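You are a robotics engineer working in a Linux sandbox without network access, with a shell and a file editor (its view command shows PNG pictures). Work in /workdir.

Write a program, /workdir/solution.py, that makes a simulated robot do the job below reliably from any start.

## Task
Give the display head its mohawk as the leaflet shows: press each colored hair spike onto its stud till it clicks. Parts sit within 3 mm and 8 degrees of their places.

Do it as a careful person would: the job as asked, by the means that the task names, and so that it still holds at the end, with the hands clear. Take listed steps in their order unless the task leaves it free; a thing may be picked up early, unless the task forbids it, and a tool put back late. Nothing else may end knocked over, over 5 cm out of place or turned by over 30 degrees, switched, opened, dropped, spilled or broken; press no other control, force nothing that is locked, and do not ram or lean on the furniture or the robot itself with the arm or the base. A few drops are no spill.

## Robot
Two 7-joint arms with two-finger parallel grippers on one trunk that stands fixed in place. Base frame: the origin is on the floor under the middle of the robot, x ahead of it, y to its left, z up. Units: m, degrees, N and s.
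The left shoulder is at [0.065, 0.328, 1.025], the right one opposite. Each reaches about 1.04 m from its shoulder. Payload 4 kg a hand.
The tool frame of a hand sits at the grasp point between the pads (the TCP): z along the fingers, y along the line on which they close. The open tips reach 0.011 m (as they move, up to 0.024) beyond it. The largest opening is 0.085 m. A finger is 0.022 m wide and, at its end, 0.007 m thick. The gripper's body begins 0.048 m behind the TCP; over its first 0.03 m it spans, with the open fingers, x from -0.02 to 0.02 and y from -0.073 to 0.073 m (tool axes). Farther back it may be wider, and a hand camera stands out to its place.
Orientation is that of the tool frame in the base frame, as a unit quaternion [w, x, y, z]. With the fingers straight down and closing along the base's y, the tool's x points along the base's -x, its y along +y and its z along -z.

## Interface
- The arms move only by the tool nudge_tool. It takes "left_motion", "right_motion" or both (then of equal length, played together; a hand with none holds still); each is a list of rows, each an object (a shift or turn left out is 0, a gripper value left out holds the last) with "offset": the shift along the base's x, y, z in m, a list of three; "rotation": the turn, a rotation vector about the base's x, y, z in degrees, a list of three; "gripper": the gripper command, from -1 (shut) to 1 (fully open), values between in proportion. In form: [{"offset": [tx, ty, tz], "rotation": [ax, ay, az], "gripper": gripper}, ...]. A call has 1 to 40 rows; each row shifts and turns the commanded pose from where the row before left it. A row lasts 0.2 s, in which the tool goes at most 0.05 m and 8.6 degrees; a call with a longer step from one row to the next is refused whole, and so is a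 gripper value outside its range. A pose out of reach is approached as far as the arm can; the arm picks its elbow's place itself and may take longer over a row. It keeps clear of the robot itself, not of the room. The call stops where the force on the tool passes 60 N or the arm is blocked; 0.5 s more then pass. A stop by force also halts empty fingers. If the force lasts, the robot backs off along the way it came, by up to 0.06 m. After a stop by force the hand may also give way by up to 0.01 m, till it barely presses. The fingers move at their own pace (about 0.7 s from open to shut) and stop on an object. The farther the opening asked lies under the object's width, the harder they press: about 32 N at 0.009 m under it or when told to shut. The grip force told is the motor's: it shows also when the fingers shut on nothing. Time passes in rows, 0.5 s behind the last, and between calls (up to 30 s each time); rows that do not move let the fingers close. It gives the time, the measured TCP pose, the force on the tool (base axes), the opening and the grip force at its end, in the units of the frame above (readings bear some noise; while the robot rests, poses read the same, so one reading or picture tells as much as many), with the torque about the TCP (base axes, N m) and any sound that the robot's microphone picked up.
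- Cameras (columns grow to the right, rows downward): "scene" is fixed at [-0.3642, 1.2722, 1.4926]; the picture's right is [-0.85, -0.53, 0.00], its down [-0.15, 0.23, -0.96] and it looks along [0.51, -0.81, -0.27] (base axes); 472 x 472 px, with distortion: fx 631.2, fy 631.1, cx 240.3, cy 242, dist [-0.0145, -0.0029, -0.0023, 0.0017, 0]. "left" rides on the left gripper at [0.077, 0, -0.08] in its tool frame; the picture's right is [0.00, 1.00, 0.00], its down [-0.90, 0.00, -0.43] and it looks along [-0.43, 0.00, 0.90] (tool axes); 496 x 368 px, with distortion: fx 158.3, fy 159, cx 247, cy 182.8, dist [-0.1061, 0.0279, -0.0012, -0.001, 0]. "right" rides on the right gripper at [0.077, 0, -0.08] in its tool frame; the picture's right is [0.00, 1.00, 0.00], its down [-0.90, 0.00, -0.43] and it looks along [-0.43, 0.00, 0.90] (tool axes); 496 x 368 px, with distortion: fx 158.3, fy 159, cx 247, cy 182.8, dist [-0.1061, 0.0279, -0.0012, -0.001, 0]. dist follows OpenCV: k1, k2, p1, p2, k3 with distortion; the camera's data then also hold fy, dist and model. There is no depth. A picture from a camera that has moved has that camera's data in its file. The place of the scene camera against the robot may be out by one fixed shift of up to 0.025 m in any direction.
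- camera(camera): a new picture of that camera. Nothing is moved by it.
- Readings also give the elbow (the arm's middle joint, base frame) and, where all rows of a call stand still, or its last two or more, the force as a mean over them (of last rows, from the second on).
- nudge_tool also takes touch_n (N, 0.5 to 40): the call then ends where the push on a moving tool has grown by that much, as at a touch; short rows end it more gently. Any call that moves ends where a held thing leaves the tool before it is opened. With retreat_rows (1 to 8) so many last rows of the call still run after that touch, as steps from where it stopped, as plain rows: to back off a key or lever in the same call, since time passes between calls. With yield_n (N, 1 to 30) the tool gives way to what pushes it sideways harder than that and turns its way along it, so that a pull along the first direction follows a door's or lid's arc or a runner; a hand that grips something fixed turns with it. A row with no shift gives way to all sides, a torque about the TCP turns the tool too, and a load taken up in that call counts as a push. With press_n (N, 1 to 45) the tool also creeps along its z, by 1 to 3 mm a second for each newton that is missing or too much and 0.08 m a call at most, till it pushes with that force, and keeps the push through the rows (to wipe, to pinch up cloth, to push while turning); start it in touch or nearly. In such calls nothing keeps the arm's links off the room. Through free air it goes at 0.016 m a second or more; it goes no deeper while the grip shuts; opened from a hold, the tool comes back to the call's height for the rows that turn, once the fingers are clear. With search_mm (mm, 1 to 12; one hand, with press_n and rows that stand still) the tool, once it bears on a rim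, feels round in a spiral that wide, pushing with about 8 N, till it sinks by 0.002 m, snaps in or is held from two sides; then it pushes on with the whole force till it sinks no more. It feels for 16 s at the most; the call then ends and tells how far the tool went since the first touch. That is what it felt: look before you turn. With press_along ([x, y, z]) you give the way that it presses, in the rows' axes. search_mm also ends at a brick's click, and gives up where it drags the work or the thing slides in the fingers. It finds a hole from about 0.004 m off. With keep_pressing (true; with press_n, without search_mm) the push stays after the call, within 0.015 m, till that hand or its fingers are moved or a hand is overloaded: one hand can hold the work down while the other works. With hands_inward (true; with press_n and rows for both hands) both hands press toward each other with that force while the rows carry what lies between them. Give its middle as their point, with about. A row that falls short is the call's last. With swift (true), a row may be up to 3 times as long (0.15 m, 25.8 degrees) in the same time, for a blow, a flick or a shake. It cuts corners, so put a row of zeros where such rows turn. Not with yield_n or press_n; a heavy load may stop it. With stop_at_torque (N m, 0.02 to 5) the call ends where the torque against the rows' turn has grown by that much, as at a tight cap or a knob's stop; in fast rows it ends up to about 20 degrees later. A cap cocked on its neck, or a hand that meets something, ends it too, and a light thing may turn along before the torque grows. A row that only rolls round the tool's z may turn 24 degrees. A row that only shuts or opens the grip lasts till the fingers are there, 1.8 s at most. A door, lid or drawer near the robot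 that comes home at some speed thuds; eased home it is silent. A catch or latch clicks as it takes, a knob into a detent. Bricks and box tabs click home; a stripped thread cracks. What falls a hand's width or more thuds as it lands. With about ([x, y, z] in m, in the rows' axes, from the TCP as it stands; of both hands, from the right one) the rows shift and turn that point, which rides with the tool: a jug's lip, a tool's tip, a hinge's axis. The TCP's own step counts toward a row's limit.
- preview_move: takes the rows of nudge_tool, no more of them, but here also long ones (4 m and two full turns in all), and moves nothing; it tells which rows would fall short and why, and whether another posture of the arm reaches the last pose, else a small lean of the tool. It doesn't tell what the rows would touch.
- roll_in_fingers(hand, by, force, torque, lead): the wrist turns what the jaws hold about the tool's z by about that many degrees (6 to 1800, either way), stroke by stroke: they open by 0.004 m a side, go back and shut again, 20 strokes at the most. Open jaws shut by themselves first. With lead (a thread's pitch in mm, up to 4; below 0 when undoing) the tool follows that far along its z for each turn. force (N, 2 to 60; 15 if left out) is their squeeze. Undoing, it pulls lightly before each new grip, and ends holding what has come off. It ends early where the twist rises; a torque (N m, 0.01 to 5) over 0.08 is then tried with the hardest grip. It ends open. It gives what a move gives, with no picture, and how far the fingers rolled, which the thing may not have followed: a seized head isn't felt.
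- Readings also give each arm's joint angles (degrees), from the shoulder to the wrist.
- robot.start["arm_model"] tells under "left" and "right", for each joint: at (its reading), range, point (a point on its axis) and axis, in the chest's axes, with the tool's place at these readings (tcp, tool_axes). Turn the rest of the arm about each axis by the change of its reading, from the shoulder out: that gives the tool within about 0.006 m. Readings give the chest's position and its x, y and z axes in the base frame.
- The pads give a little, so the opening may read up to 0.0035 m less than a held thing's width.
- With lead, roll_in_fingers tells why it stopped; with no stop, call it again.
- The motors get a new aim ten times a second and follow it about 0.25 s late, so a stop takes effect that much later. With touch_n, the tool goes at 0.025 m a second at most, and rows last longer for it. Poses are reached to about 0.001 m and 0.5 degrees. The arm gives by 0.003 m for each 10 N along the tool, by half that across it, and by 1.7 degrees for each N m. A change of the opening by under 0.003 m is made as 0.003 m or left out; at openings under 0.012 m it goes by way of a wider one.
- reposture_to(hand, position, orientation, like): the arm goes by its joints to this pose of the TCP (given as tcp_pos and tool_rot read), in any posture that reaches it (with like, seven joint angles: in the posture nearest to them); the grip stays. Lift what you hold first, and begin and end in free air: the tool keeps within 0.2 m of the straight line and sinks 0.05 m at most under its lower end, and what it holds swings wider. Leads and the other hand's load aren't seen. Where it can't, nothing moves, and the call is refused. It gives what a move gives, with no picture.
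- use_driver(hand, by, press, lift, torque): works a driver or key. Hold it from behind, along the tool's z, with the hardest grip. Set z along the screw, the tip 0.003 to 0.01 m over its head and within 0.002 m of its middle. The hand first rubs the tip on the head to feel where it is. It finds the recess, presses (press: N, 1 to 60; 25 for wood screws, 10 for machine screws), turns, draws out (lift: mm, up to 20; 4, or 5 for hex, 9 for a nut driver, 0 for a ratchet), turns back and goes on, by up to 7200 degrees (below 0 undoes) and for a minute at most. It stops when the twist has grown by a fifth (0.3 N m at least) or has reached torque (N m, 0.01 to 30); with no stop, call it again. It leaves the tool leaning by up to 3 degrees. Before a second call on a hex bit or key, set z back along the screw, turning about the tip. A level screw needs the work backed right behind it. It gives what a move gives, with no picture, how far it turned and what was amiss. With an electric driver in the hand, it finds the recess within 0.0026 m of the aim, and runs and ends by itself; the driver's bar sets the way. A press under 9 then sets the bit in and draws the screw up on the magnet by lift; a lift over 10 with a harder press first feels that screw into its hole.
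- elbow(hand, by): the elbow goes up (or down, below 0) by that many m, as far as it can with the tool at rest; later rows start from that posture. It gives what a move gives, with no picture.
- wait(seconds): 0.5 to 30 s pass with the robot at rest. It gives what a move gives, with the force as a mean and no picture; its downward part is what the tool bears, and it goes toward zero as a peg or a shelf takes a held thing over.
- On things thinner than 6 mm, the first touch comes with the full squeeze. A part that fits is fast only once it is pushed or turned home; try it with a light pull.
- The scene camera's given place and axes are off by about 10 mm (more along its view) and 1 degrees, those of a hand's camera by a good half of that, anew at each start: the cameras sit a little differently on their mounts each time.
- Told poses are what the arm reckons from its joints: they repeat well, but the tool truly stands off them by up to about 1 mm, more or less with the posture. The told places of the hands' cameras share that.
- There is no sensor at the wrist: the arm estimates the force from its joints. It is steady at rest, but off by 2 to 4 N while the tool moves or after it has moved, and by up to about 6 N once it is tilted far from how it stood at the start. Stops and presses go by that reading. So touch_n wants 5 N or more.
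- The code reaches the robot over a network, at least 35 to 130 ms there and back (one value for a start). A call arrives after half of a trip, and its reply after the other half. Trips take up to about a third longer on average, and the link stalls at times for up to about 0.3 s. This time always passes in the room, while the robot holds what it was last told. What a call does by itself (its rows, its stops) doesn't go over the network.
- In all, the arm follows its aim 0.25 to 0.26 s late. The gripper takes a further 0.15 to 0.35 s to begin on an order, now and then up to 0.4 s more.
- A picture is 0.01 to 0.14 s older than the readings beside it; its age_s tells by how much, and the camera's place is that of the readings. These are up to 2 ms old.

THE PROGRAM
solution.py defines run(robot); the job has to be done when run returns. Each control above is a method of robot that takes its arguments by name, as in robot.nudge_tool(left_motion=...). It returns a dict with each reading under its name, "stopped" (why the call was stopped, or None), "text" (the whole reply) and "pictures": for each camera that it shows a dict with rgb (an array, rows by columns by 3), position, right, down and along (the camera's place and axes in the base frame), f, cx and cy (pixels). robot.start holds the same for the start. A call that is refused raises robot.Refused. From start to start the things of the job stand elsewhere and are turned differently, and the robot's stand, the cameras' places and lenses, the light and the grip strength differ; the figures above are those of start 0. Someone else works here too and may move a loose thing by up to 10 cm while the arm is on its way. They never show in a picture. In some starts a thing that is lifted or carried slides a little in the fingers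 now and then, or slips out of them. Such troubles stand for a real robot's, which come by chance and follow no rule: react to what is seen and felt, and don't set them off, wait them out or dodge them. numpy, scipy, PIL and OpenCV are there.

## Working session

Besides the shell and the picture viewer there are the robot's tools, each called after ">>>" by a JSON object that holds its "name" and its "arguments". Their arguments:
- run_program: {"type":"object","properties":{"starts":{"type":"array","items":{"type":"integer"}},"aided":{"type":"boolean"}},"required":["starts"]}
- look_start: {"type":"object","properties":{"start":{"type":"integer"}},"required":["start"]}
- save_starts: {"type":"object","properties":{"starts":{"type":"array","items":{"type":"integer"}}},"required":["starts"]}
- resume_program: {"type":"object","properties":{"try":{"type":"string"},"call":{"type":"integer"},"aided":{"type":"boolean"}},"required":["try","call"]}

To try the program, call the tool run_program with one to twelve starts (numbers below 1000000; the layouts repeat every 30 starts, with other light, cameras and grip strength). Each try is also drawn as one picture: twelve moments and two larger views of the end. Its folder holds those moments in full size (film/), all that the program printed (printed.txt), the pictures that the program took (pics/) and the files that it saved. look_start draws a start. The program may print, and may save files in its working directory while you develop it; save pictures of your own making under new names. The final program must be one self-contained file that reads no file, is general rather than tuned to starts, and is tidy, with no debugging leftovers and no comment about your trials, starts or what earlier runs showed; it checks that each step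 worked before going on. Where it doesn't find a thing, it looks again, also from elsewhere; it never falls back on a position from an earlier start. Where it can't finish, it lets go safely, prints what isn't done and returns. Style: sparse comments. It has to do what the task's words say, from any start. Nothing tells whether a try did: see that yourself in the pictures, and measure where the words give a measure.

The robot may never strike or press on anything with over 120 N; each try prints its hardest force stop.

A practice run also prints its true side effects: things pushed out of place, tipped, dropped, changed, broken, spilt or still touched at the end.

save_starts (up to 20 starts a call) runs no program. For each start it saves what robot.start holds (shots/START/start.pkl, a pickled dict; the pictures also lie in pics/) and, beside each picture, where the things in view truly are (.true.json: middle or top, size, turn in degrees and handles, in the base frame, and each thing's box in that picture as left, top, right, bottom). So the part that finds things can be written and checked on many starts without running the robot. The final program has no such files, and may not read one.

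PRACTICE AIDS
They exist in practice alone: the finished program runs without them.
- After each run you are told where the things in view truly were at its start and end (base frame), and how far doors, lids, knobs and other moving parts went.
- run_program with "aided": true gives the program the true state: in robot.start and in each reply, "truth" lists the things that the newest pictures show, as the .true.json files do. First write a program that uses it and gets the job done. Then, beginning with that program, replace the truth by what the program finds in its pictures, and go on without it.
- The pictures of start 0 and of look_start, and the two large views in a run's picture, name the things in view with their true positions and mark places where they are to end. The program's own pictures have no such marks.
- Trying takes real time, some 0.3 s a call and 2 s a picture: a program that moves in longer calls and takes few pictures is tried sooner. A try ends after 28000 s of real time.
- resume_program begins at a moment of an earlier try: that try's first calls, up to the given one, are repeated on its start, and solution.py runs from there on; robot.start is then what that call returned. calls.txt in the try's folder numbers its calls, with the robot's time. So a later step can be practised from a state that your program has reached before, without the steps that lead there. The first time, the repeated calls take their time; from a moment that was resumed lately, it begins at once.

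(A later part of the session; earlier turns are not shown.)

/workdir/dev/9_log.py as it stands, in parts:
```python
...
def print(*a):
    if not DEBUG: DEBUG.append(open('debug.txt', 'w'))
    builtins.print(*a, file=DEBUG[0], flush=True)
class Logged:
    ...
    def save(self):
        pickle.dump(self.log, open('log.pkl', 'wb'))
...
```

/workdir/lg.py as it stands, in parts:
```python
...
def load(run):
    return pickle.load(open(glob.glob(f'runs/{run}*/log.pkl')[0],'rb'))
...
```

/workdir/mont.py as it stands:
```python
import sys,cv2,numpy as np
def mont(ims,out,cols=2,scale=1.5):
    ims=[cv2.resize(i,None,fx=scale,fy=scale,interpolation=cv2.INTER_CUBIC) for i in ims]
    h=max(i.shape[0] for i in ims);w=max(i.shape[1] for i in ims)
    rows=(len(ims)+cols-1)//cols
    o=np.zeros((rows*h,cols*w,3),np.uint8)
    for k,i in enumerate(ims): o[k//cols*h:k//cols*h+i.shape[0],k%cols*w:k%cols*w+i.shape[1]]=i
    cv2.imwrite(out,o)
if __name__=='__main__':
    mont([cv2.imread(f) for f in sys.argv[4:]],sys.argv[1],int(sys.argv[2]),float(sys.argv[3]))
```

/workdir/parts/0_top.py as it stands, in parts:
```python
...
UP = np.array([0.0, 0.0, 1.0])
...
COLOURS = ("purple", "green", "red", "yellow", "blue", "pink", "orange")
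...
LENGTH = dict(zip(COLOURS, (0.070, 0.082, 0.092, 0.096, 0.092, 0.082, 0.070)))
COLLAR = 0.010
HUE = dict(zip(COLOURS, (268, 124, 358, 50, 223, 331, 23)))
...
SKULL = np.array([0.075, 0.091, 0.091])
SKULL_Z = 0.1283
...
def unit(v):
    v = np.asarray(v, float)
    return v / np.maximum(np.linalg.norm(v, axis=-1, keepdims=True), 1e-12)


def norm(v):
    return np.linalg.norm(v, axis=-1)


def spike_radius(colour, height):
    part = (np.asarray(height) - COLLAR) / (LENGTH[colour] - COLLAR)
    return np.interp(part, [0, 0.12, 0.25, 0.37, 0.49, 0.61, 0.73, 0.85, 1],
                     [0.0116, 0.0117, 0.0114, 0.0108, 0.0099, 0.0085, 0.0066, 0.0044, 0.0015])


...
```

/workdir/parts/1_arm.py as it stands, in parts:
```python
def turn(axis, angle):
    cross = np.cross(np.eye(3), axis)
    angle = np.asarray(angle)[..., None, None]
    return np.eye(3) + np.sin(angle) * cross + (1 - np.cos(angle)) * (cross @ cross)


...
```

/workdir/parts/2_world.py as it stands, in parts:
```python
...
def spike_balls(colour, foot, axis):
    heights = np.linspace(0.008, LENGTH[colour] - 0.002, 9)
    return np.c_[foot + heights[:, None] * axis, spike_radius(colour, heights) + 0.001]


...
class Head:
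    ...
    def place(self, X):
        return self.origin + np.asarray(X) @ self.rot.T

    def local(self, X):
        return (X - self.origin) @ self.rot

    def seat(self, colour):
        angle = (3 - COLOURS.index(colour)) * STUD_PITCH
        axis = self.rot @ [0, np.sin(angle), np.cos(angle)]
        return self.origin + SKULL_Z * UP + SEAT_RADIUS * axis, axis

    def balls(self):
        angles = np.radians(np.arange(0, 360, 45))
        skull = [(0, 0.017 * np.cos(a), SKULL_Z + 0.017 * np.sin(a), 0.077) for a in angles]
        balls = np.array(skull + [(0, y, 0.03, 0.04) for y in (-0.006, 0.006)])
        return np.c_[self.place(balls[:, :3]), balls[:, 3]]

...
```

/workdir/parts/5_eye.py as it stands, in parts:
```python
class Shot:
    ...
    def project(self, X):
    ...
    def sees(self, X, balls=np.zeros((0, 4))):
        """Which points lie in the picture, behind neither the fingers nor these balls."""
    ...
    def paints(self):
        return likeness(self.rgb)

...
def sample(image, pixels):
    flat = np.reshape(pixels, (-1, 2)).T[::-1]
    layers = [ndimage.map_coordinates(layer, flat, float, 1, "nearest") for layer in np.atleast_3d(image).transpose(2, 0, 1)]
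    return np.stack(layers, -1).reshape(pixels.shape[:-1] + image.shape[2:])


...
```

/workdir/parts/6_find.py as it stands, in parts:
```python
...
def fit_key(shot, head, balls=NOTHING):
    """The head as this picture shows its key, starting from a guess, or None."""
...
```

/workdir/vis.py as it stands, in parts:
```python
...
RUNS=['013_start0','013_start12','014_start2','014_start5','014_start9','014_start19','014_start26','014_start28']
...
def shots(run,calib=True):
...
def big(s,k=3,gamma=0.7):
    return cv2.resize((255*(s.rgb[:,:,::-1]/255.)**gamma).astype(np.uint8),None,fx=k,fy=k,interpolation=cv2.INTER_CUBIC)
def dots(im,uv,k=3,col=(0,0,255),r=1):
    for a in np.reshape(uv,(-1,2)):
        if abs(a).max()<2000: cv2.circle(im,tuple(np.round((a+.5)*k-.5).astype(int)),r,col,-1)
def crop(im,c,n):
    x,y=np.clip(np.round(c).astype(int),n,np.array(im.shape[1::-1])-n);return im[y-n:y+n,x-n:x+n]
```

```bash
cd /workdir && cat >> parts/6_find.py <<'EOF'


def spike_surface(colour, foot, axis):
    heights = np.linspace(COLLAR, LENGTH[colour], 12)[:, None]
    ring = turn(axis, np.radians(np.arange(0, 360, 15))) @ unit(np.cross(axis, np.eye(3)[np.abs(axis).argmin()]))
    return (foot + (heights * axis)[:, None] + spike_radius(colour, heights)[:, None] * ring).reshape(-1, 3)


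def outline(shot, surface, balls):
    """The visible points on a convex body's outline, and their outward directions in the picture."""
    corners = surface[cv2.convexHull(shot.project(surface).astype(np.float32), returnPoints=False).ravel()]
    corners = np.r_[corners, corners[:1]]
    way = np.r_[0, np.cumsum(norm(np.diff(shot.project(corners), axis=0)))]
    stops = np.linspace(0, way[-1], int(np.clip(way[-1] / 1.5, 12, 240)), endpoint=False)
    X = np.stack([np.interp(stops, way, values) for values in corners.T], 1)
    pixels = shot.project(X)
    normals = unit(np.roll(pixels, -1, 0) - np.roll(pixels, 1, 0))[:, ::-1] * [1, -1]
    seen = shot.sees(X, balls)
    return X[seen], normals[seen]


def edges(shot, X, normals, reach, steepness):
    """Where along each normal the picture changes most steeply, in pixels, and whether that is a clear edge."""
    steps = np.arange(-reach - 2, reach + 2.1, 0.5)
    slopes = steepness(shot, shot.project(X)[:, None] + steps[:, None] * normals[:, None])
    best = 4 + slopes[:, 4:-4].argmax(1)
    before, peak, after = (slopes[np.arange(len(X)), best + i] for i in (-1, 0, 1))
    clear = (peak > 1) & (peak >= np.maximum(before, after))
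    return steps[best] + 0.25 * (after - before) / np.maximum(2 * peak - before - after, 1e-6), clear


def fit_outline(shots, surface, pivot, slack, steepness, balls, reaches=(5, 3, 2)):
    """The shift and turn, within about slack, that lay a body's outline on edges; and the share of it that fits."""
    motion, share, count = np.zeros(7), 0, 0

    def move(X, motion):
        return pivot + motion[:3] + (X - pivot) @ cv2.Rodrigues(motion[3:6])[0].T

    for reach in reaches:
        found, count = [], 0
        for shot in shots:
            X, normals = outline(shot, move(surface, motion), balls)
            offsets, clear = edges(shot, X, normals, reach, steepness)
            aims = (shot.project(X) * normals).sum(1) + offsets
            X = pivot + (X - pivot - motion[:3]) @ cv2.Rodrigues(motion[3:6])[0]
            found.append((shot, X[clear], normals[clear], aims[clear]))
            count += len(X)

        def errors(guess):
            misses = [(shot.project(move(X, guess)) * normals).sum(1) + guess[6] - aims for shot, X, normals, aims in found]
            return np.concatenate(misses + [guess / scale])

        scale = np.r_[slack, 0.3]
        fit = optimize.least_squares(errors, motion, loss="soft_l1", f_scale=0.4, x_scale=scale, max_nfev=15)
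        motion, share = fit.x, (np.abs(fit.fun[:-7]) < 1).sum() / max(count, 1)
    return motion[:3], cv2.Rodrigues(motion[3:6])[0], share, count


def fit_spike(shots, colour, foot, axis, slack, balls, reaches=(5, 3, 2)):
    paint = cv2.cvtColor(np.float32([[[HUE[colour], 1, 1]]]), cv2.COLOR_HSV2RGB)[0, 0]

    def steepness(shot, pixels):
        chroma = sample(shot.rgb, pixels) @ unit(paint - paint.mean())
        inside = np.roll(sample(shot.paints[colour], pixels), 3, 1)
        return -ndimage.gaussian_filter1d(chroma, 1, order=1, mode="nearest") / 1.5 * (inside > 0.2)

    middle = foot + 0.035 * axis
    shift, rot, share, count = fit_outline(shots, spike_surface(colour, foot, axis), middle, slack, steepness, balls, reaches)
    return middle + shift - 0.035 * rot @ axis, rot @ axis, share, count
EOF
cat > t6.py <<'EOF'
from vis import *
rng=np.random.default_rng(0)
def others(s,c):
    return np.concatenate([s.head.balls()]+[spike_balls(o,np.r_[t['centre'][:2],t['foot_top_z'][0]],UP) for o in COLOURS if o!=c for t in [s.truth.get(o+' hair spike')] if t and t['tilt']==0])
ims=[]
for run in sys.argv[1:] or RUNS:
  S,M=shots(run);print(run)
  for i,s in enumerate(S):
    if not s.tag.startswith('around'): continue
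    c=s.tag.split()[1];t=s.truth[c+' hair spike'];f=np.r_[t['centre'][:2],0.74];B=others(s,c)
    R=s.tool[1];y=R[:,1];back=np.cross(y,UP);out=[];t0=time.time()
    for V in ([S[i-2]],[S[i-1]],[s],[v for v in S if v.tag=='survey' and v.hand==s.hand]):
        ft,ax,sh,n=fit_spike(V,c,f+[*rng.normal(size=2)*0.001,0],UP,[.01,.01,1e-4,1e-4,1e-4,1e-4],B)
        out.append('%5.1f %5.1f (%.2f %3d)'%((ft-f)@back*1000,(ft-f)@y*1000,sh,n))
        if V[0] is s and len(ims)<20:
            im=big(s,5);X,nn=outline(s,spike_surface(c,ft,ax),B);dots(im,s.project(X),5,(255,255,255));ims.append(crop(im,s.project(ft+0.03*UP)*5,170))
    ft,ax,sh,n=fit_spike(S[i-2:i+1],c,f,UP,[.01,.01,.01,.1,.1,.1],B)
    print('  ',s.hand[0],'%6s'%c,*out,(ft-f)*1000,np.degrees(ax[:2]),round(time.time()-t0,1))
mont(ims,'tmp/a.png',5,1)
EOF
python t6.py
```

```text
013_start0
   l    red   0.1   0.5 (1.00  34)   0.1   0.6 (1.00  48)  -0.3   0.8 (1.00  68)  -0.3   1.2 (0.95 281) [-0.12 -0.45 -1.74] [ 0.67 -0.3 ] 0.3
   l purple  -0.5   0.3 (1.00  33)  -0.2   0.4 (1.00  45)  -0.4   0.7 (0.73  62)   0.0   1.8 (0.96 134) [ 0.43  0.39 -2.16] [ 0.44 -1.51] 0.2
   l  green   1.7  -1.8 (1.00  33)   1.5  -1.5 (1.00  49)   1.9  -1.3 (0.99  79)   0.9  -1.9 (0.97 242) [1.73 1.93 1.72] [-0.64 -0.66] 0.2
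   l orange  -0.7  -1.0 (1.00  33)  -0.6  -0.7 (1.00  45)  -0.7  -0.7 (1.00  62)  -3.0  -2.0 (0.96 254) [0.93 1.1  0.79] [-0.55 -0.94] 0.2
   r   pink   0.3   0.6 (1.00  37)   0.2   0.7 (0.98  54)   0.2   0.7 (1.00  83)   0.6   0.6 (0.99 212) [ 0.67 -0.17  1.  ] [-0.22 -0.61] 0.3
   l   blue   1.0  -1.8 (1.00  32)   0.9  -1.2 (0.93  45)   0.7  -1.3 (0.98  64)  -0.1  -1.6 (0.96 251) [ 2.05  1.23 -0.51] [-1.12 -0.42] 0.2
   l yellow   1.0  -1.9 (1.00  34)   0.7  -1.8 (1.00  51)   1.0  -1.8 (1.00  86)  -0.3  -2.3 (0.98 265) [ 1.61  1.5  -0.4 ] [-0.41  0.2 ] 0.2
013_start12
   r purple   0.9  -0.2 (1.00  37)   0.8   0.1 (1.00  53)   0.3   0.3 (0.97  79)   1.2  -0.2 (0.99 221) [ 0.1  -0.64  3.01] [ 0.06 -1.02] 0.3
   r    red   1.0   0.4 (1.00  35)   1.0   0.6 (1.00  51)   0.5   0.4 (1.00  76)   0.9   0.1 (0.99 306) [ 0.4  -0.91  0.86] [-0.04  0.11] 0.2
   l  green   0.2  -0.2 (1.00  33)   0.4  -0.1 (1.00  47)   0.7   0.1 (1.00  74)  -0.7  -1.3 (0.95 264) [-0.13  0.13  1.93] [-0.02 -0.15] 0.2
   l yellow   0.2   0.5 (1.00  36)   0.1   0.5 (1.00  54)  -0.1   0.6 (0.97  86)  -1.1  -0.5 (0.97 282) [-0.74 -0.07 -1.13] [ 0.72 -0.61] 0.2
   l orange   0.2   0.9 (1.00  36)   0.1   0.7 (1.00  51)  -0.2   0.9 (0.99  74)  -1.4   0.4 (0.96 241) [-0.26 -0.66  2.6 ] [-0.8  -0.31] 0.2
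   r   blue   0.3   0.4 (1.00  35)   0.3   0.4 (0.98  50)   0.4   0.5 (0.96  77)  -0.2  -0.3 (1.00 264) [-0.67 -0.53  0.04] [0.25 0.19] 0.2
   r   pink   0.1   0.2 (1.00  32)  -0.5   0.4 (1.00  44)   0.1   0.2 (1.00  61)   0.3   0.1 (0.99 242) [ 0.06  0.1  -2.94] [ 0.04 -0.48] 0.2
014_start2
   r    red  -0.4  -0.0 (1.00  37)  -0.3   0.1 (1.00  53)  -0.4   0.4 (1.00  80)  -1.0   0.5 (0.99 275) [ 0.05  0.32 -2.4 ] [ 0.61 -0.09] 0.2
   r purple  -1.0   0.2 (0.97  37)  -0.9   0.4 (1.00  53)  -0.6   0.2 (1.00  75)  -0.9   1.1 (0.99 187) [ 0.26  1.01 -1.36] [-0.04 -0.01] 0.2
014_start5
   r    red  -0.3  -0.6 (1.00  35)  -0.3  -0.3 (1.00  51)   0.3  -0.1 (1.00  82)  -0.1  -0.3 (0.97 315) [-0.16  0.62  3.17] [ 0.29 -0.19] 0.3
   r purple  -0.2  -0.4 (1.00  34)  -0.2  -0.3 (1.00  47)   0.1   0.1 (0.98  66)  -0.1  -0.1 (0.99 217) [-0.54  1.34  0.17] [ 1.07 -2.63] 0.2
   l  green  -0.5   0.3 (1.00  33)  -0.3   0.4 (1.00  48)  -0.2   0.2 (1.00  73)  -1.1  -1.1 (0.97 234) [ 0.09 -0.52  1.15] [ 0.02 -0.09] 0.2
   r yellow   0.5   0.0 (1.00  39)   0.6   0.4 (0.98  62)   0.4   0.5 (0.97 108)  -1.4  -1.7 (0.96 131) [-0.58  0.19  0.7 ] [-0.3  -0.19] 0.2
   r orange   0.2   0.6 (1.00  34)   0.5   0.6 (1.00  47)   0.4   0.7 (0.97  65)  -2.1  -1.1 (0.93 120) [-0.22 -0.34  0.26] [-0.42 -0.69] 0.2
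   r   pink  -0.2   0.1 (1.00  33)   0.3   0.1 (1.00  46)   0.2   0.6 (1.00  64)  -0.2  -0.2 (1.00 246) [-0.4   1.14 -2.67] [ 1.24 -2.46] 0.2
   r   blue   0.8  -0.1 (1.00  36)   0.7   0.5 (1.00  56)   1.3   0.5 (0.92  96)   0.1  -0.6 (1.00 281) [-0.71 -0.28  0.7 ] [-0.16 -0.16] 0.2
014_start9
   r    red   1.0  -1.6 (1.00  35)   0.8  -1.7 (1.00  50)   0.5  -1.5 (1.00  74)   0.8  -0.4 (0.99 277) [-1.57 -0.58  2.06] [ 0.01 -0.03] 0.3
   r purple   1.6  -0.8 (1.00  37)   1.7  -0.3 (1.00  53)   1.1  -0.4 (0.91  77)  -0.4   0.5 (0.98 220) [-1.73 -0.77  5.24] [-0.76 -1.14] 0.2
   l  green   0.8  -0.1 (1.00  32)   0.7   0.2 (1.00  45)   0.9  -0.2 (0.97  67)   1.0  -1.2 (0.96 227) [-0.01  0.57  1.34] [0.02 0.02] 0.3
   l   blue   0.7  -0.1 (1.00  33)   0.4  -0.0 (1.00  47)  -0.0   0.1 (1.00  67)  -1.1  -0.9 (0.99 263) [-0.19 -0.25  2.61] [-0.13 -0.08] 0.2
   l orange   0.3  -0.2 (1.00  35)   0.1  -0.3 (1.00  50)   0.1  -0.1 (1.00  71)   0.2  -1.9 (0.96 195) [-0.11  0.47  0.76] [-0.11 -0.28] 0.2
   r   pink   0.5  -1.1 (1.00  33)   0.8  -1.0 (1.00  47)   1.1  -0.6 (1.00  74)   0.9  -0.2 (0.99 237) [-0.82 -0.48  3.55] [0.31 0.54] 0.2
   l yellow   0.8  -0.3 (1.00  36)   0.7  -0.3 (1.00  53)   0.6   0.0 (0.99  83)   0.9  -1.2 (1.00 271) [-0.68  0.71  0.56] [ 0.13 -0.19] 0.2
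014_start19
   r purple   0.4   0.4 (0.94  36)   0.6   0.3 (0.98  50)   0.5   0.6 (0.95  73)   0.2   0.3 (1.00 208) [ 0.08 -0.24  0.43] [ 0.12 -0.92] 0.3
   r  green   0.7  -0.2 (1.00  37)   0.3   0.2 (1.00  55)  -0.0   0.2 (0.95  86)  -2.6  -2.4 (0.94 269) [-0.06  0.09  1.49] [-0.47 -0.72] 0.2
   r    red   0.4   0.4 (1.00  34)   0.4   0.5 (1.00  48)   0.6   0.6 (1.00  68)  -1.3   1.9 (0.99 139) [ 0.49 -0.62 -0.07] [-0.34 -0.15] 0.2
   l yellow   0.5   0.7 (1.00  33)   0.1   0.8 (1.00  45)   0.0   1.0 (1.00  64)  -0.8  -1.0 (0.99 239) [-0.83  0.31 -2.19] [ 0.24 -0.99] 0.2
014_start26
   r purple   0.1   0.0 (1.00  37)   0.0  -0.2 (1.00  54)  -0.2  -0.1 (0.95  82)   0.1   1.2 (1.00 262) [-0.1   0.17  3.58] [-0.87 -1.45] 0.3
   l  green  -0.2   0.5 (1.00  35)  -0.1   0.5 (1.00  50)  -0.2   0.7 (0.97  74)  -0.5  -0.8 (0.98 200) [-0.13 -0.61  0.01] [-0.23  0.04] 0.2
   r    red   0.1   0.1 (1.00  35)   0.6   0.1 (1.00  51)   0.1   0.3 (1.00  79)   0.9  -0.5 (1.00 254) [ 0.4  -0.49  1.36] [-0.23  0.05] 0.2
   l orange   0.1  -0.2 (1.00  35)  -0.1  -0.1 (1.00  49)  -0.1   0.1 (1.00  71)  -0.8  -1.5 (0.98 153) [0.19 0.09 0.98] [-0.59 -0.  ] 0.2
   r   blue   0.6   0.9 (1.00  34)   0.5   1.0 (0.94  49)   0.8   1.1 (1.00  73)   0.8   0.7 (0.98 279) [-0.7  -0.76 -0.74] [-0.5   0.08] 0.2
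   r   pink   0.7  -0.0 (1.00  34)   0.8   0.1 (1.00  50)   1.1   0.3 (0.99  82)   0.9   0.4 (0.97 276) [-0.08 -0.91  2.15] [0.11 0.6 ] 0.2
014_start28
   l  green   0.6   0.9 (1.00  33)   0.6   0.9 (1.00  50)   0.5   1.0 (1.00  79)  -1.0   0.2 (0.98 209) [-0.99 -0.27  0.31] [ 0.04 -0.31] 0.2
   r    red   3.1   0.5 (1.00  34)   3.4   0.6 (1.00  48)   2.6   0.4 (1.00  70)   3.6   0.5 (0.97 299) [-1.27 -3.15  1.7 ] [0.37 0.21] 0.3
   r purple   3.4   1.0 (1.00  30)   3.3   1.3 (1.00  40)   3.5   1.0 (0.91  53)   2.7   1.5 (0.95 199) [-2.27 -1.98 -0.61] [-0.08 -1.77] 0.2
   r yellow   1.5   2.3 (1.00  34)   1.5   2.2 (1.00  49)   0.8   2.1 (1.00  75)   0.6   0.2 (0.90 279) [-1.93 -2.06  2.85] [0.12 0.03] 0.2
   r   blue   1.0   2.4 (1.00  34)   0.9   2.4 (1.00  48)   0.4   2.1 (0.87  70)  -0.2   0.5 (0.98 200) [-1.46 -2.23  2.14] [0.2  0.15] 0.2
   r orange   1.3   1.3 (1.00  31)   1.3   1.5 (1.00  43)   1.1   1.7 (1.00  59)  -1.5  -0.0 (0.87 195) [-1.96 -1.1   2.99] [ 2.69 -1.6 ] 0.2
   r   pink   3.2  -0.5 (1.00  33)   3.2  -0.8 (1.00  47)   3.3  -0.4 (1.00  73)   3.2  -1.7 (0.93 226) [-0.97 -3.11  0.51] [0.06 0.04] 0.2
```

View /workdir/tmp/a.png

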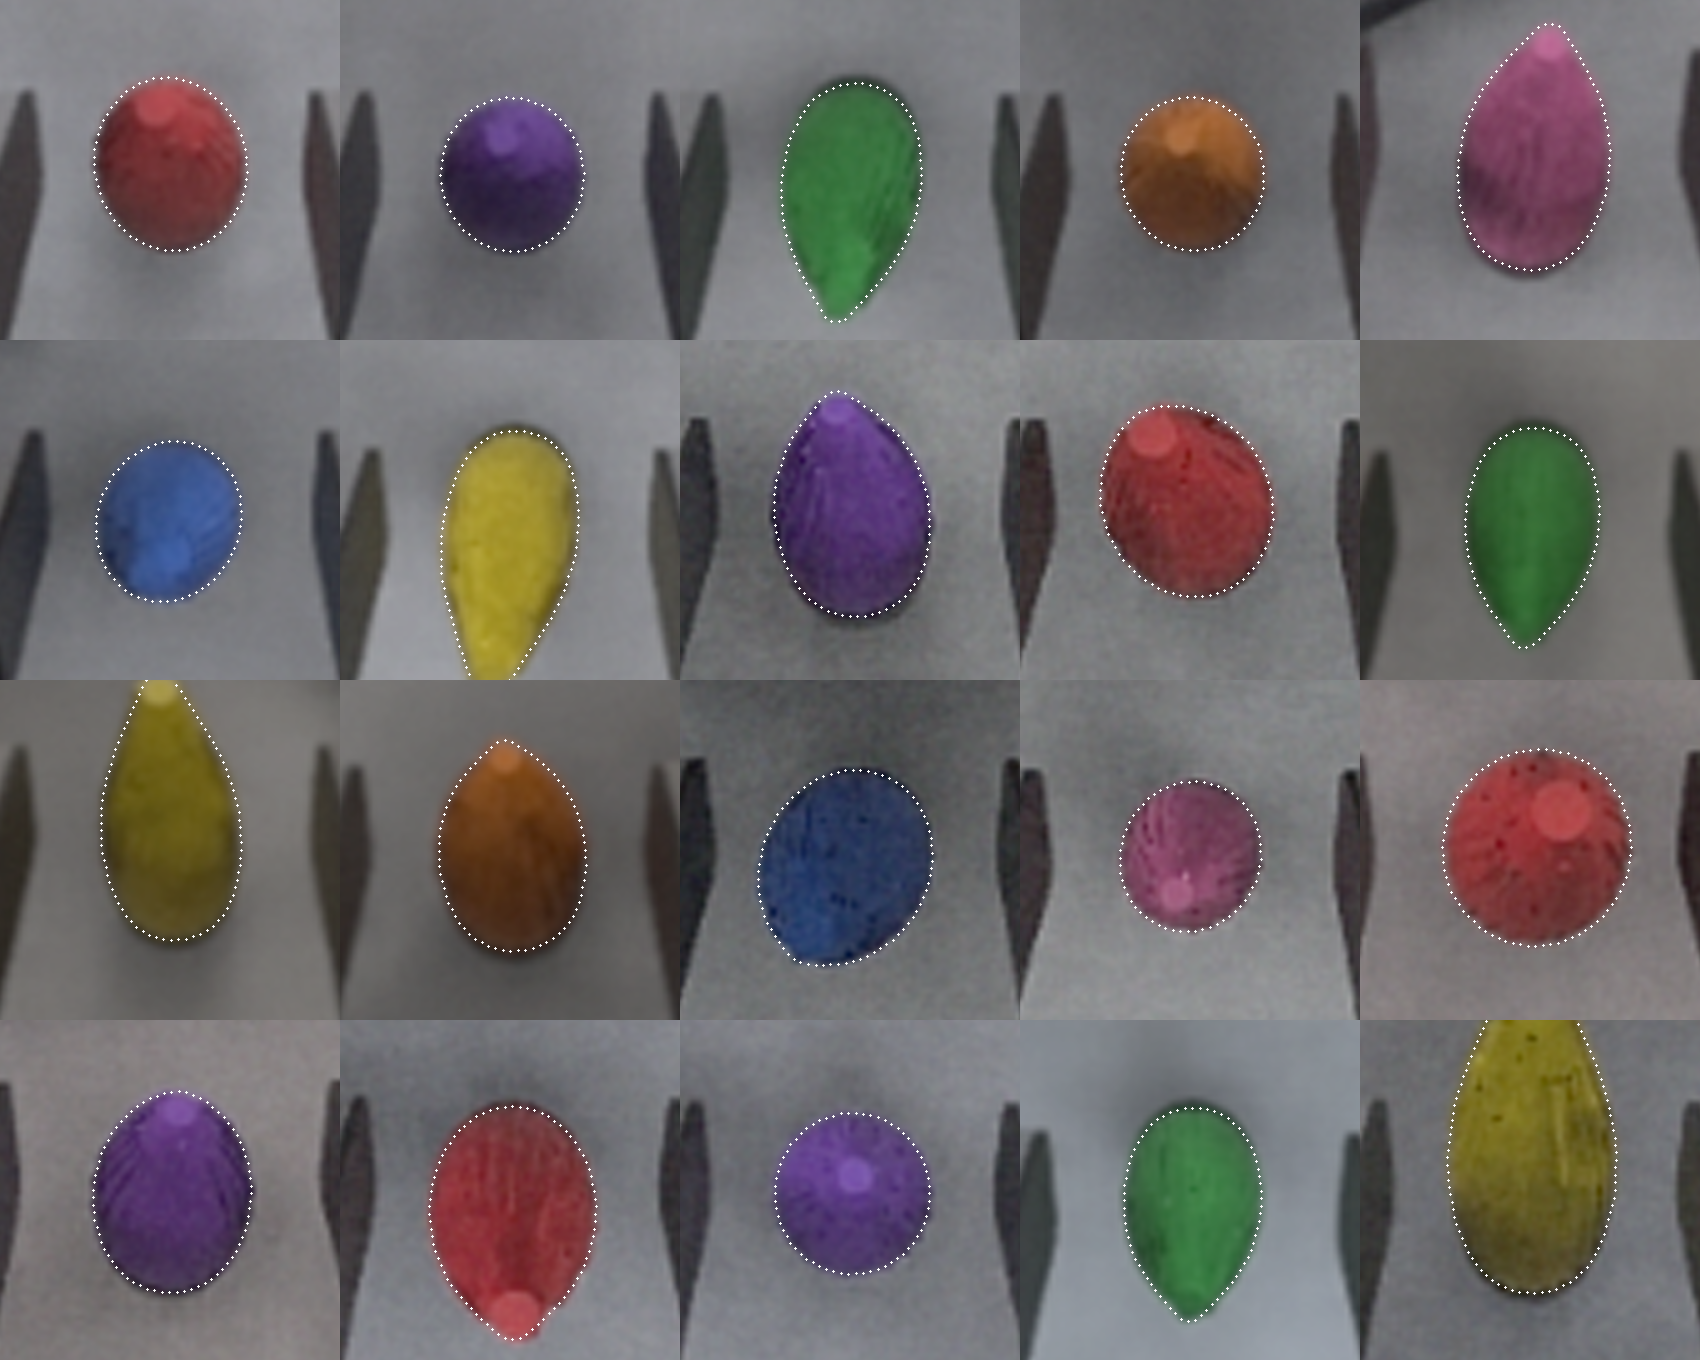

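```bash
cd /workdir && cat > t7.py <<'EOF'
from vis import *
ims=[]
for run in ('013_start12','014_start28','014_start9'):
  S,M=shots(run)
  for s in [s for s in S if s.tag.startswith('standoff')][::2]:
    im=big(s,4,0.6);X=np.array([s.head.seat(c)[0] for c in COLOURS]);dots(im,s.project(X),4,(0,255,255),2)
    ims.append(crop(im,s.project(s.head.place([0,0,0.17]))*4,330))
mont(ims[:12],'tmp/a.png',3,0.95)
EOF
python t7.py
```

```text
(no output)
```

View /workdir/tmp/a.png

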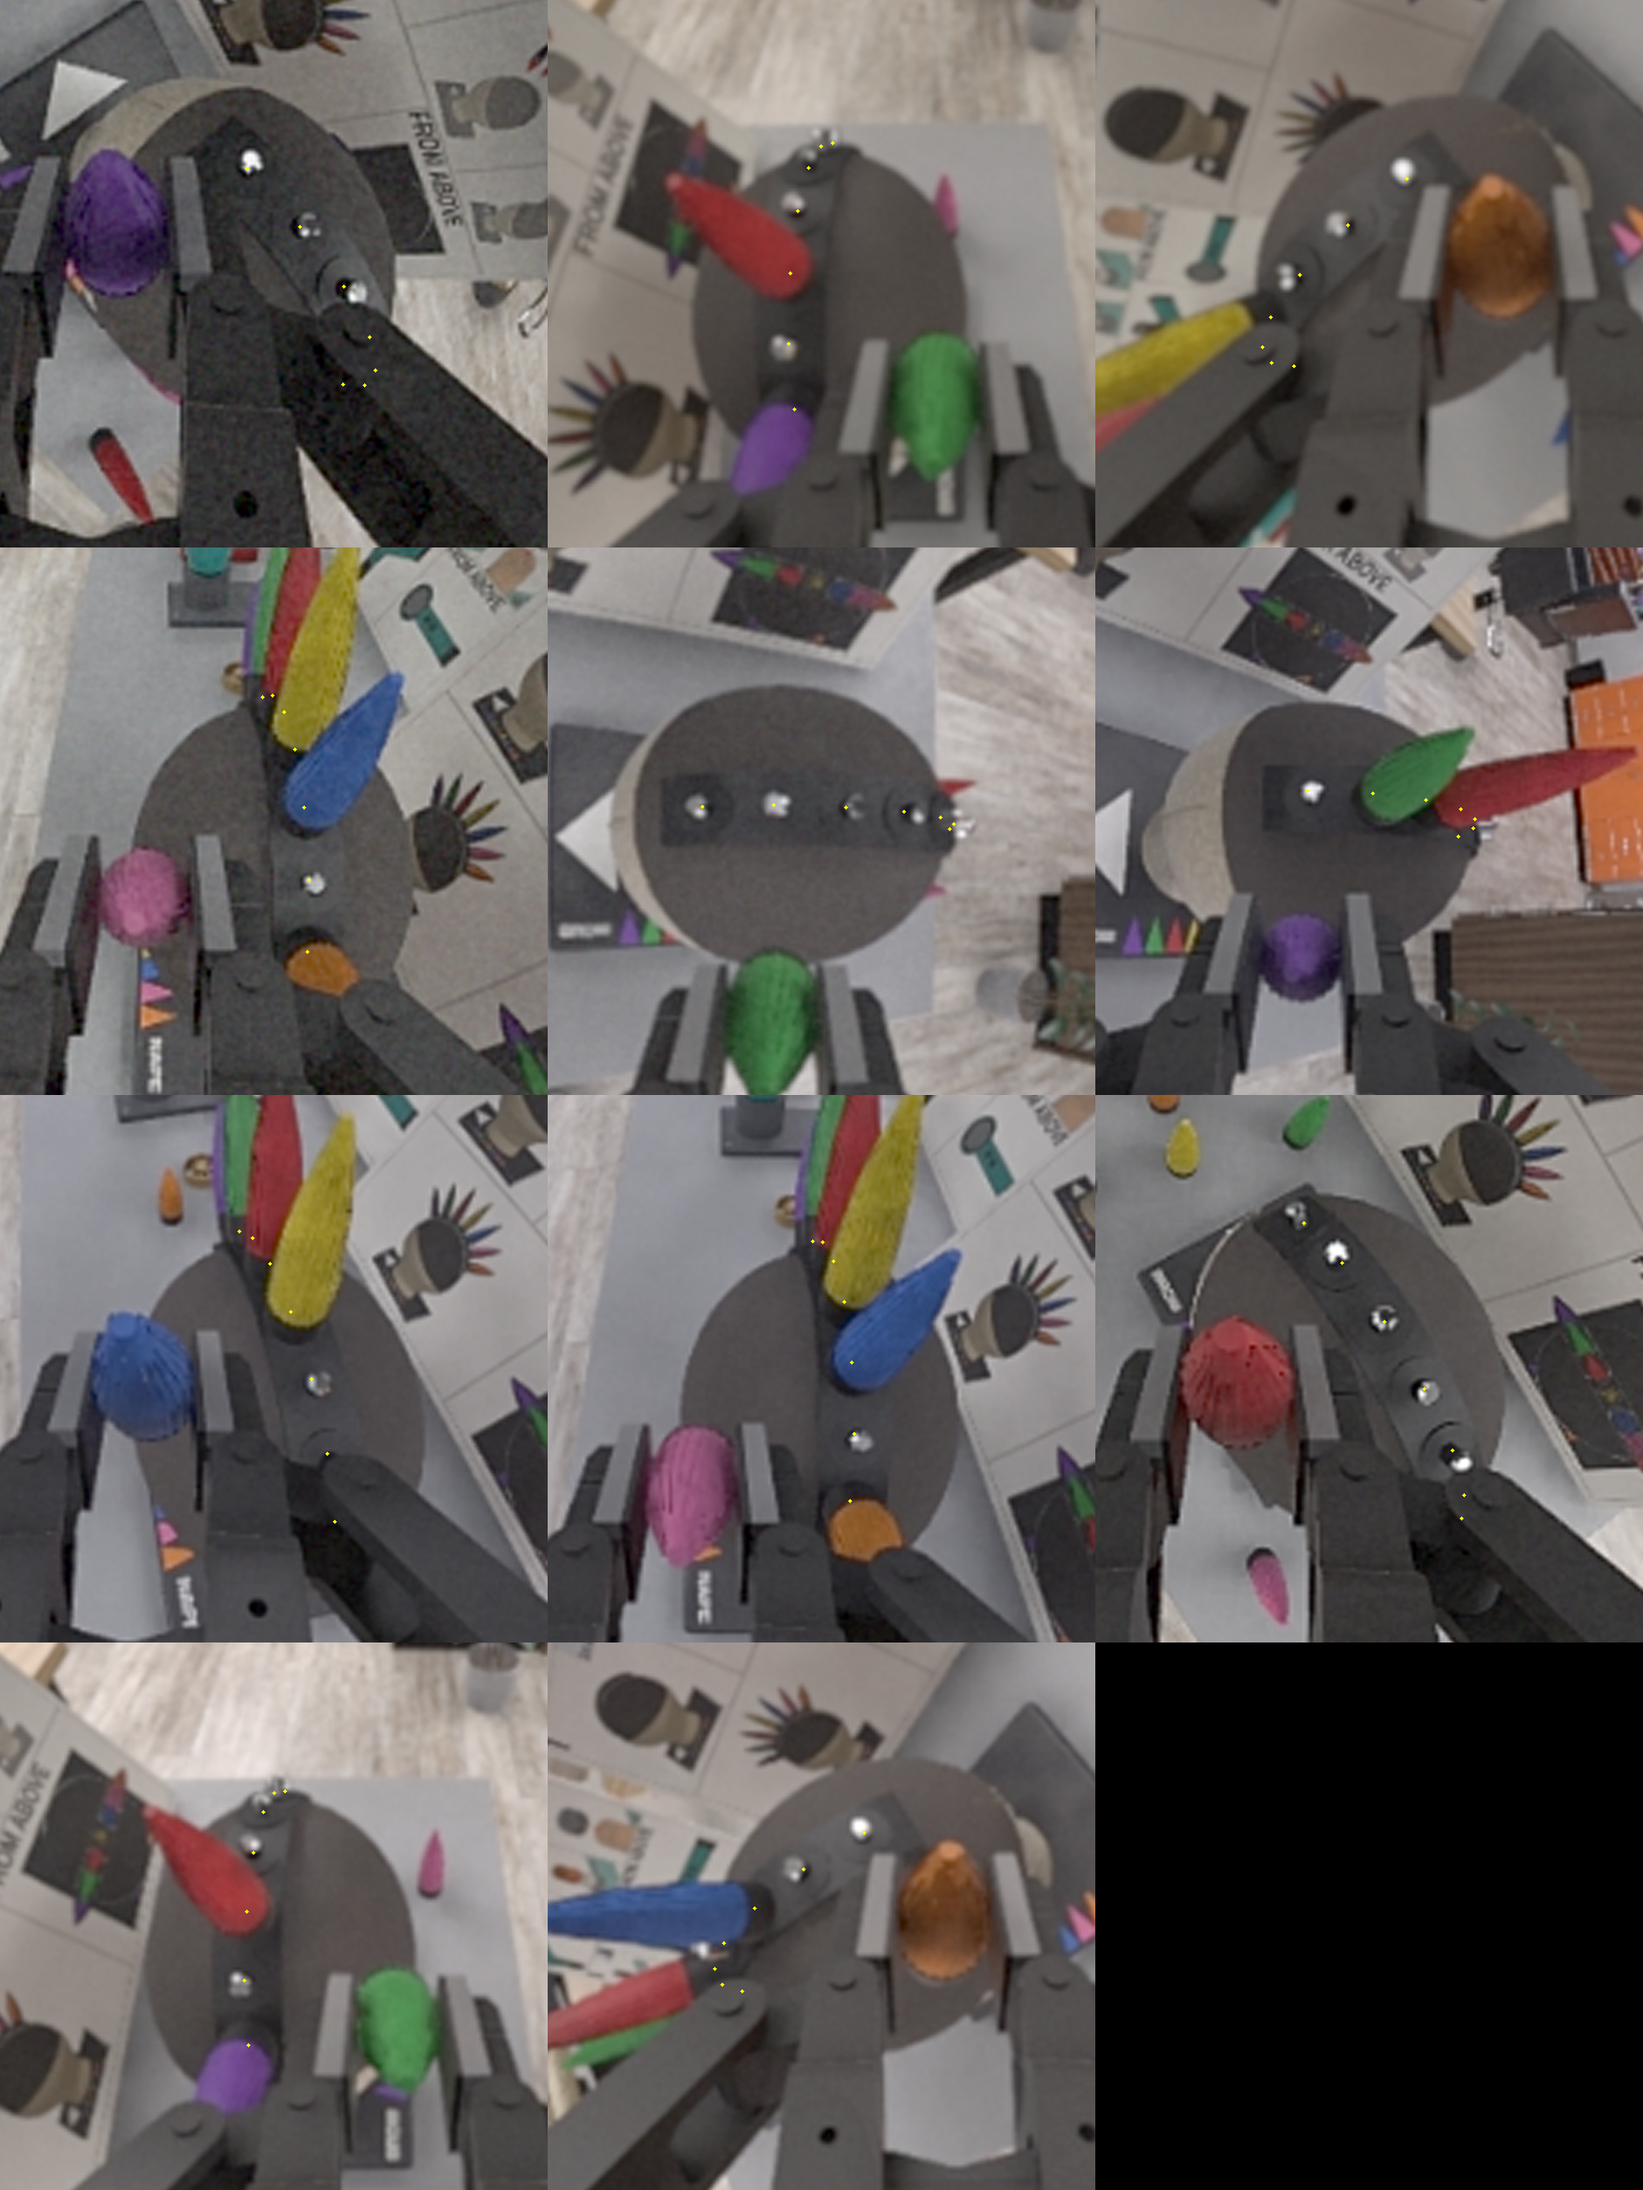

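```bash
cd /workdir && cat > t8.py <<'EOF'
from vis import *
def sphere(n=6000):
    k=np.arange(n)+.5;z=1-2*k/n;a=k*np.pi*(3-5**.5);r=np.sqrt(1-z*z);return np.c_[r*np.cos(a),r*np.sin(a),z]
U=sphere()
def steep(shot,px):
    g=np.log(sample(shot.rgb,px).mean(-1)+10)
    return ndimage.gaussian_filter1d(sample(shot.rgb,px).mean(-1),1,order=1,mode='nearest')/3
obs=[]
for run in RUNS:
  S,M=shots(run);last={}
  for s in S:
    if s.tag in('survey','inspect','final'):
        h=fit_key(s,s.head)
        if h: last[s.hand]=h.pose-s.head.pose
    if s.tag.split()[0] not in('survey','inspect','standoff','out') or s.hand not in last: continue
    H=Head(s.head.pose+last[s.hand])
    B=np.concatenate([NOTHING]+[spike_balls(c,*H.seat(c)) for c in COLOURS if c+' hair spike' in s.truth and s.truth[c+' hair spike']['centre'][2]>0.9])
    X,n=outline(s,H.place(U*SKULL+SKULL_Z*UP),B)
    off,clear=edges(s,X,n,5,steep)
    L=H.local(X)-SKULL_Z*UP;ins=sample(s.rgb,s.project(X)+n*(off[:,None]-2.5)).mean(1);out=sample(s.rgb,s.project(X)+n*(off[:,None]+2.5)).mean(1)
    d=unit(X-s.eye);N=unit(L/SKULL**2)@H.rot.T
    gain=((s.project(X+0.001*N)-s.project(X))*n).sum(1)
    k=clear&(out>1.6*ins)
    obs.append(np.c_[L*1000,off/gain,ins,gain][k])
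O=np.concatenate(obs);np.save('tmp/O.npy',O);print(len(O))
im=np.full((900,1800,3),255,np.uint8)
for j,(a,b) in enumerate(((1,2),(1,0))):
  for o in O[::2]:
    c=cv2.applyColorMap(np.uint8([[np.clip(128+o[3]*32,0,255)]]),cv2.COLORMAP_JET)[0,0].tolist()
    if j==0 or o[2]>0: cv2.circle(im,(int(450+900*j+4.5*o[a]),int(450-4.5*o[b])),2,c,-1)
for v in range(-4,5): cv2.putText(im,str(v),(880+0,30+25*(v+4)),0,.7,cv2.applyColorMap(np.uint8([[min(255,128+v*32)]]),cv2.COLORMAP_JET)[0,0].tolist(),2)
cv2.imwrite('tmp/a.png',im)
EOF
python t8.py
```

```text
26991
```

View /workdir/tmp/a.png

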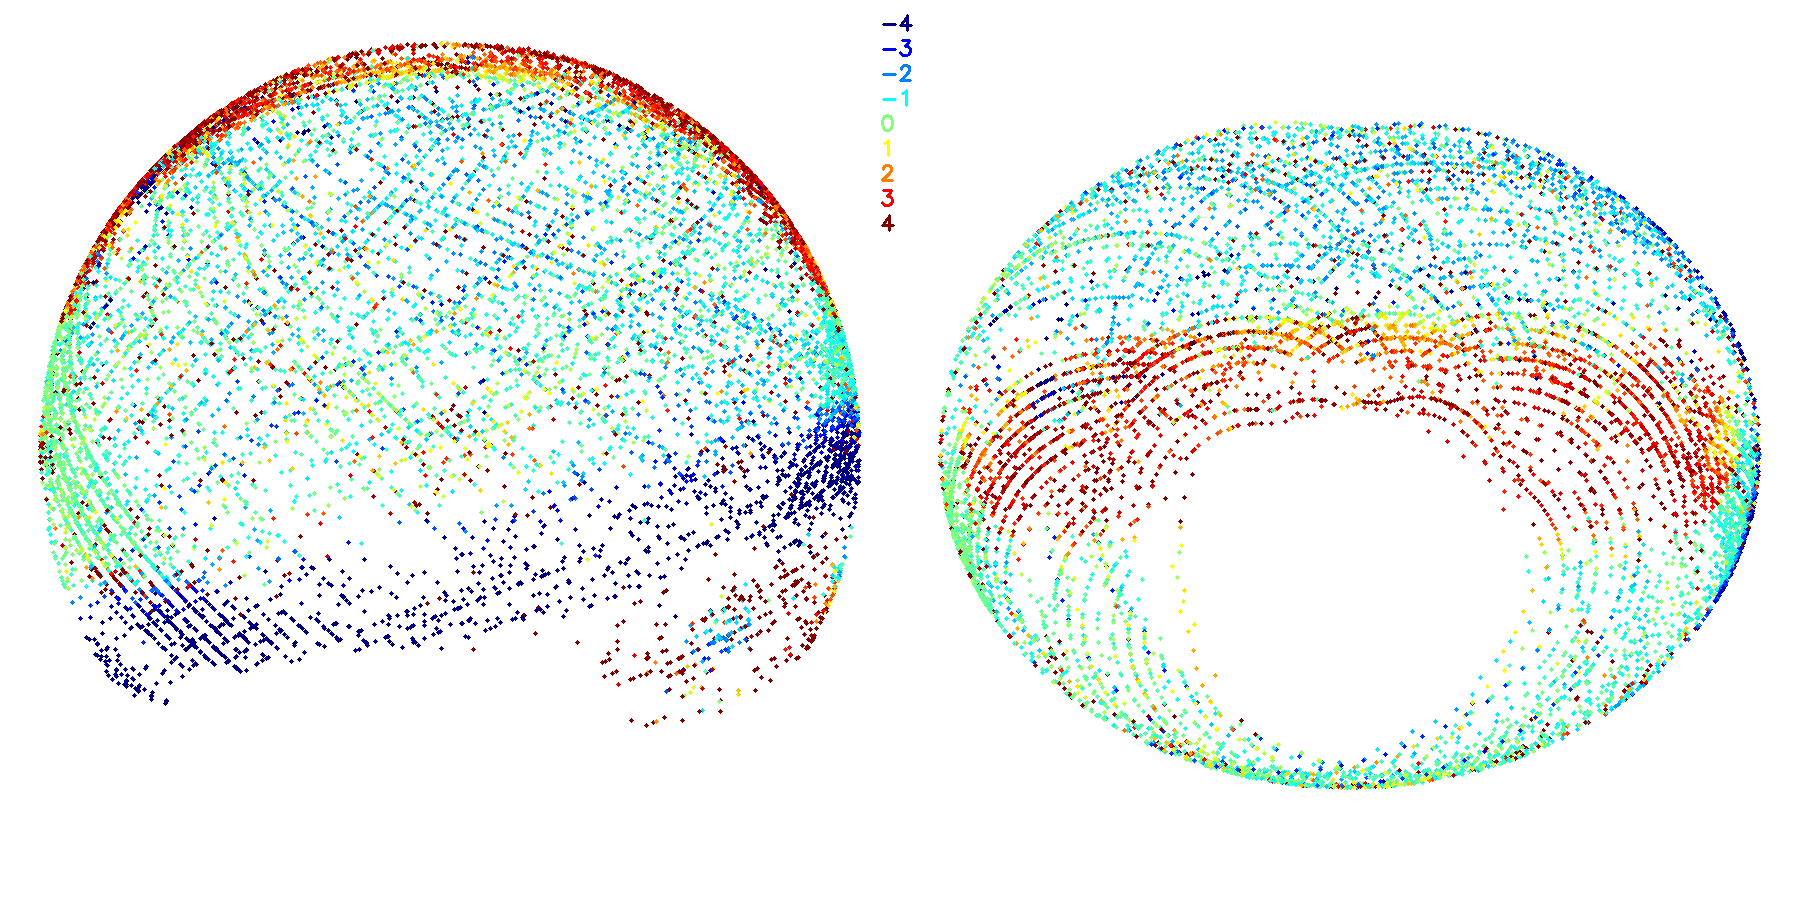

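```bash
cd /workdir && python - <<'EOF'
import numpy as np
from scipy.optimize import least_squares
np.set_printoptions(precision=2,suppress=True)
O=np.load('tmp/O.npy');L=O[:,:3];S=np.array([75,91,91.]);N=L/S**2;N/=np.linalg.norm(N,axis=1)[:,None]
k=(L[:,2]>-8+0.3*L[:,1])&((abs(L[:,0])>34)|(L[:,2]<22))
for name,kk in(('all',k),('near',k&(O[:,5]>0.8)),('far',k&(O[:,5]<0.7))):
  P=(L+O[:,3:4]*N)[kk]
  def f(x):
    d=P-[x[0],x[1],x[2]];r=np.linalg.norm(d/x[3:6],axis=1);return r*(r-1)/np.linalg.norm(d/x[3:6]**2,axis=1)
  r=least_squares(f,[0,0,0,75,91,91],loss='cauchy',f_scale=.7);print(name,kk.sum(),r.x,np.median(abs(r.fun)))
  r=least_squares(lambda x:f(np.r_[0,0,0,x[0],x[1],x[1]]),[75,91],loss='cauchy',f_scale=.7);print(r.x,np.median(abs(r.fun)))
EOF
```

```text
all 11942 [-0.44 -0.32  0.23 74.16 90.39 89.82] 0.46305306043103966
[74.22 90.62] 0.5770672382299289
near 797 [-0.61 -0.26  2.82 73.61 89.44 87.38] 0.5746968083873414
[73.57 90.17] 0.592009537375583
far 10437 [-0.47 -0.27  0.18 74.14 90.43 89.82] 0.44835582424178233
[74.28 90.66] 0.569819336156536
```

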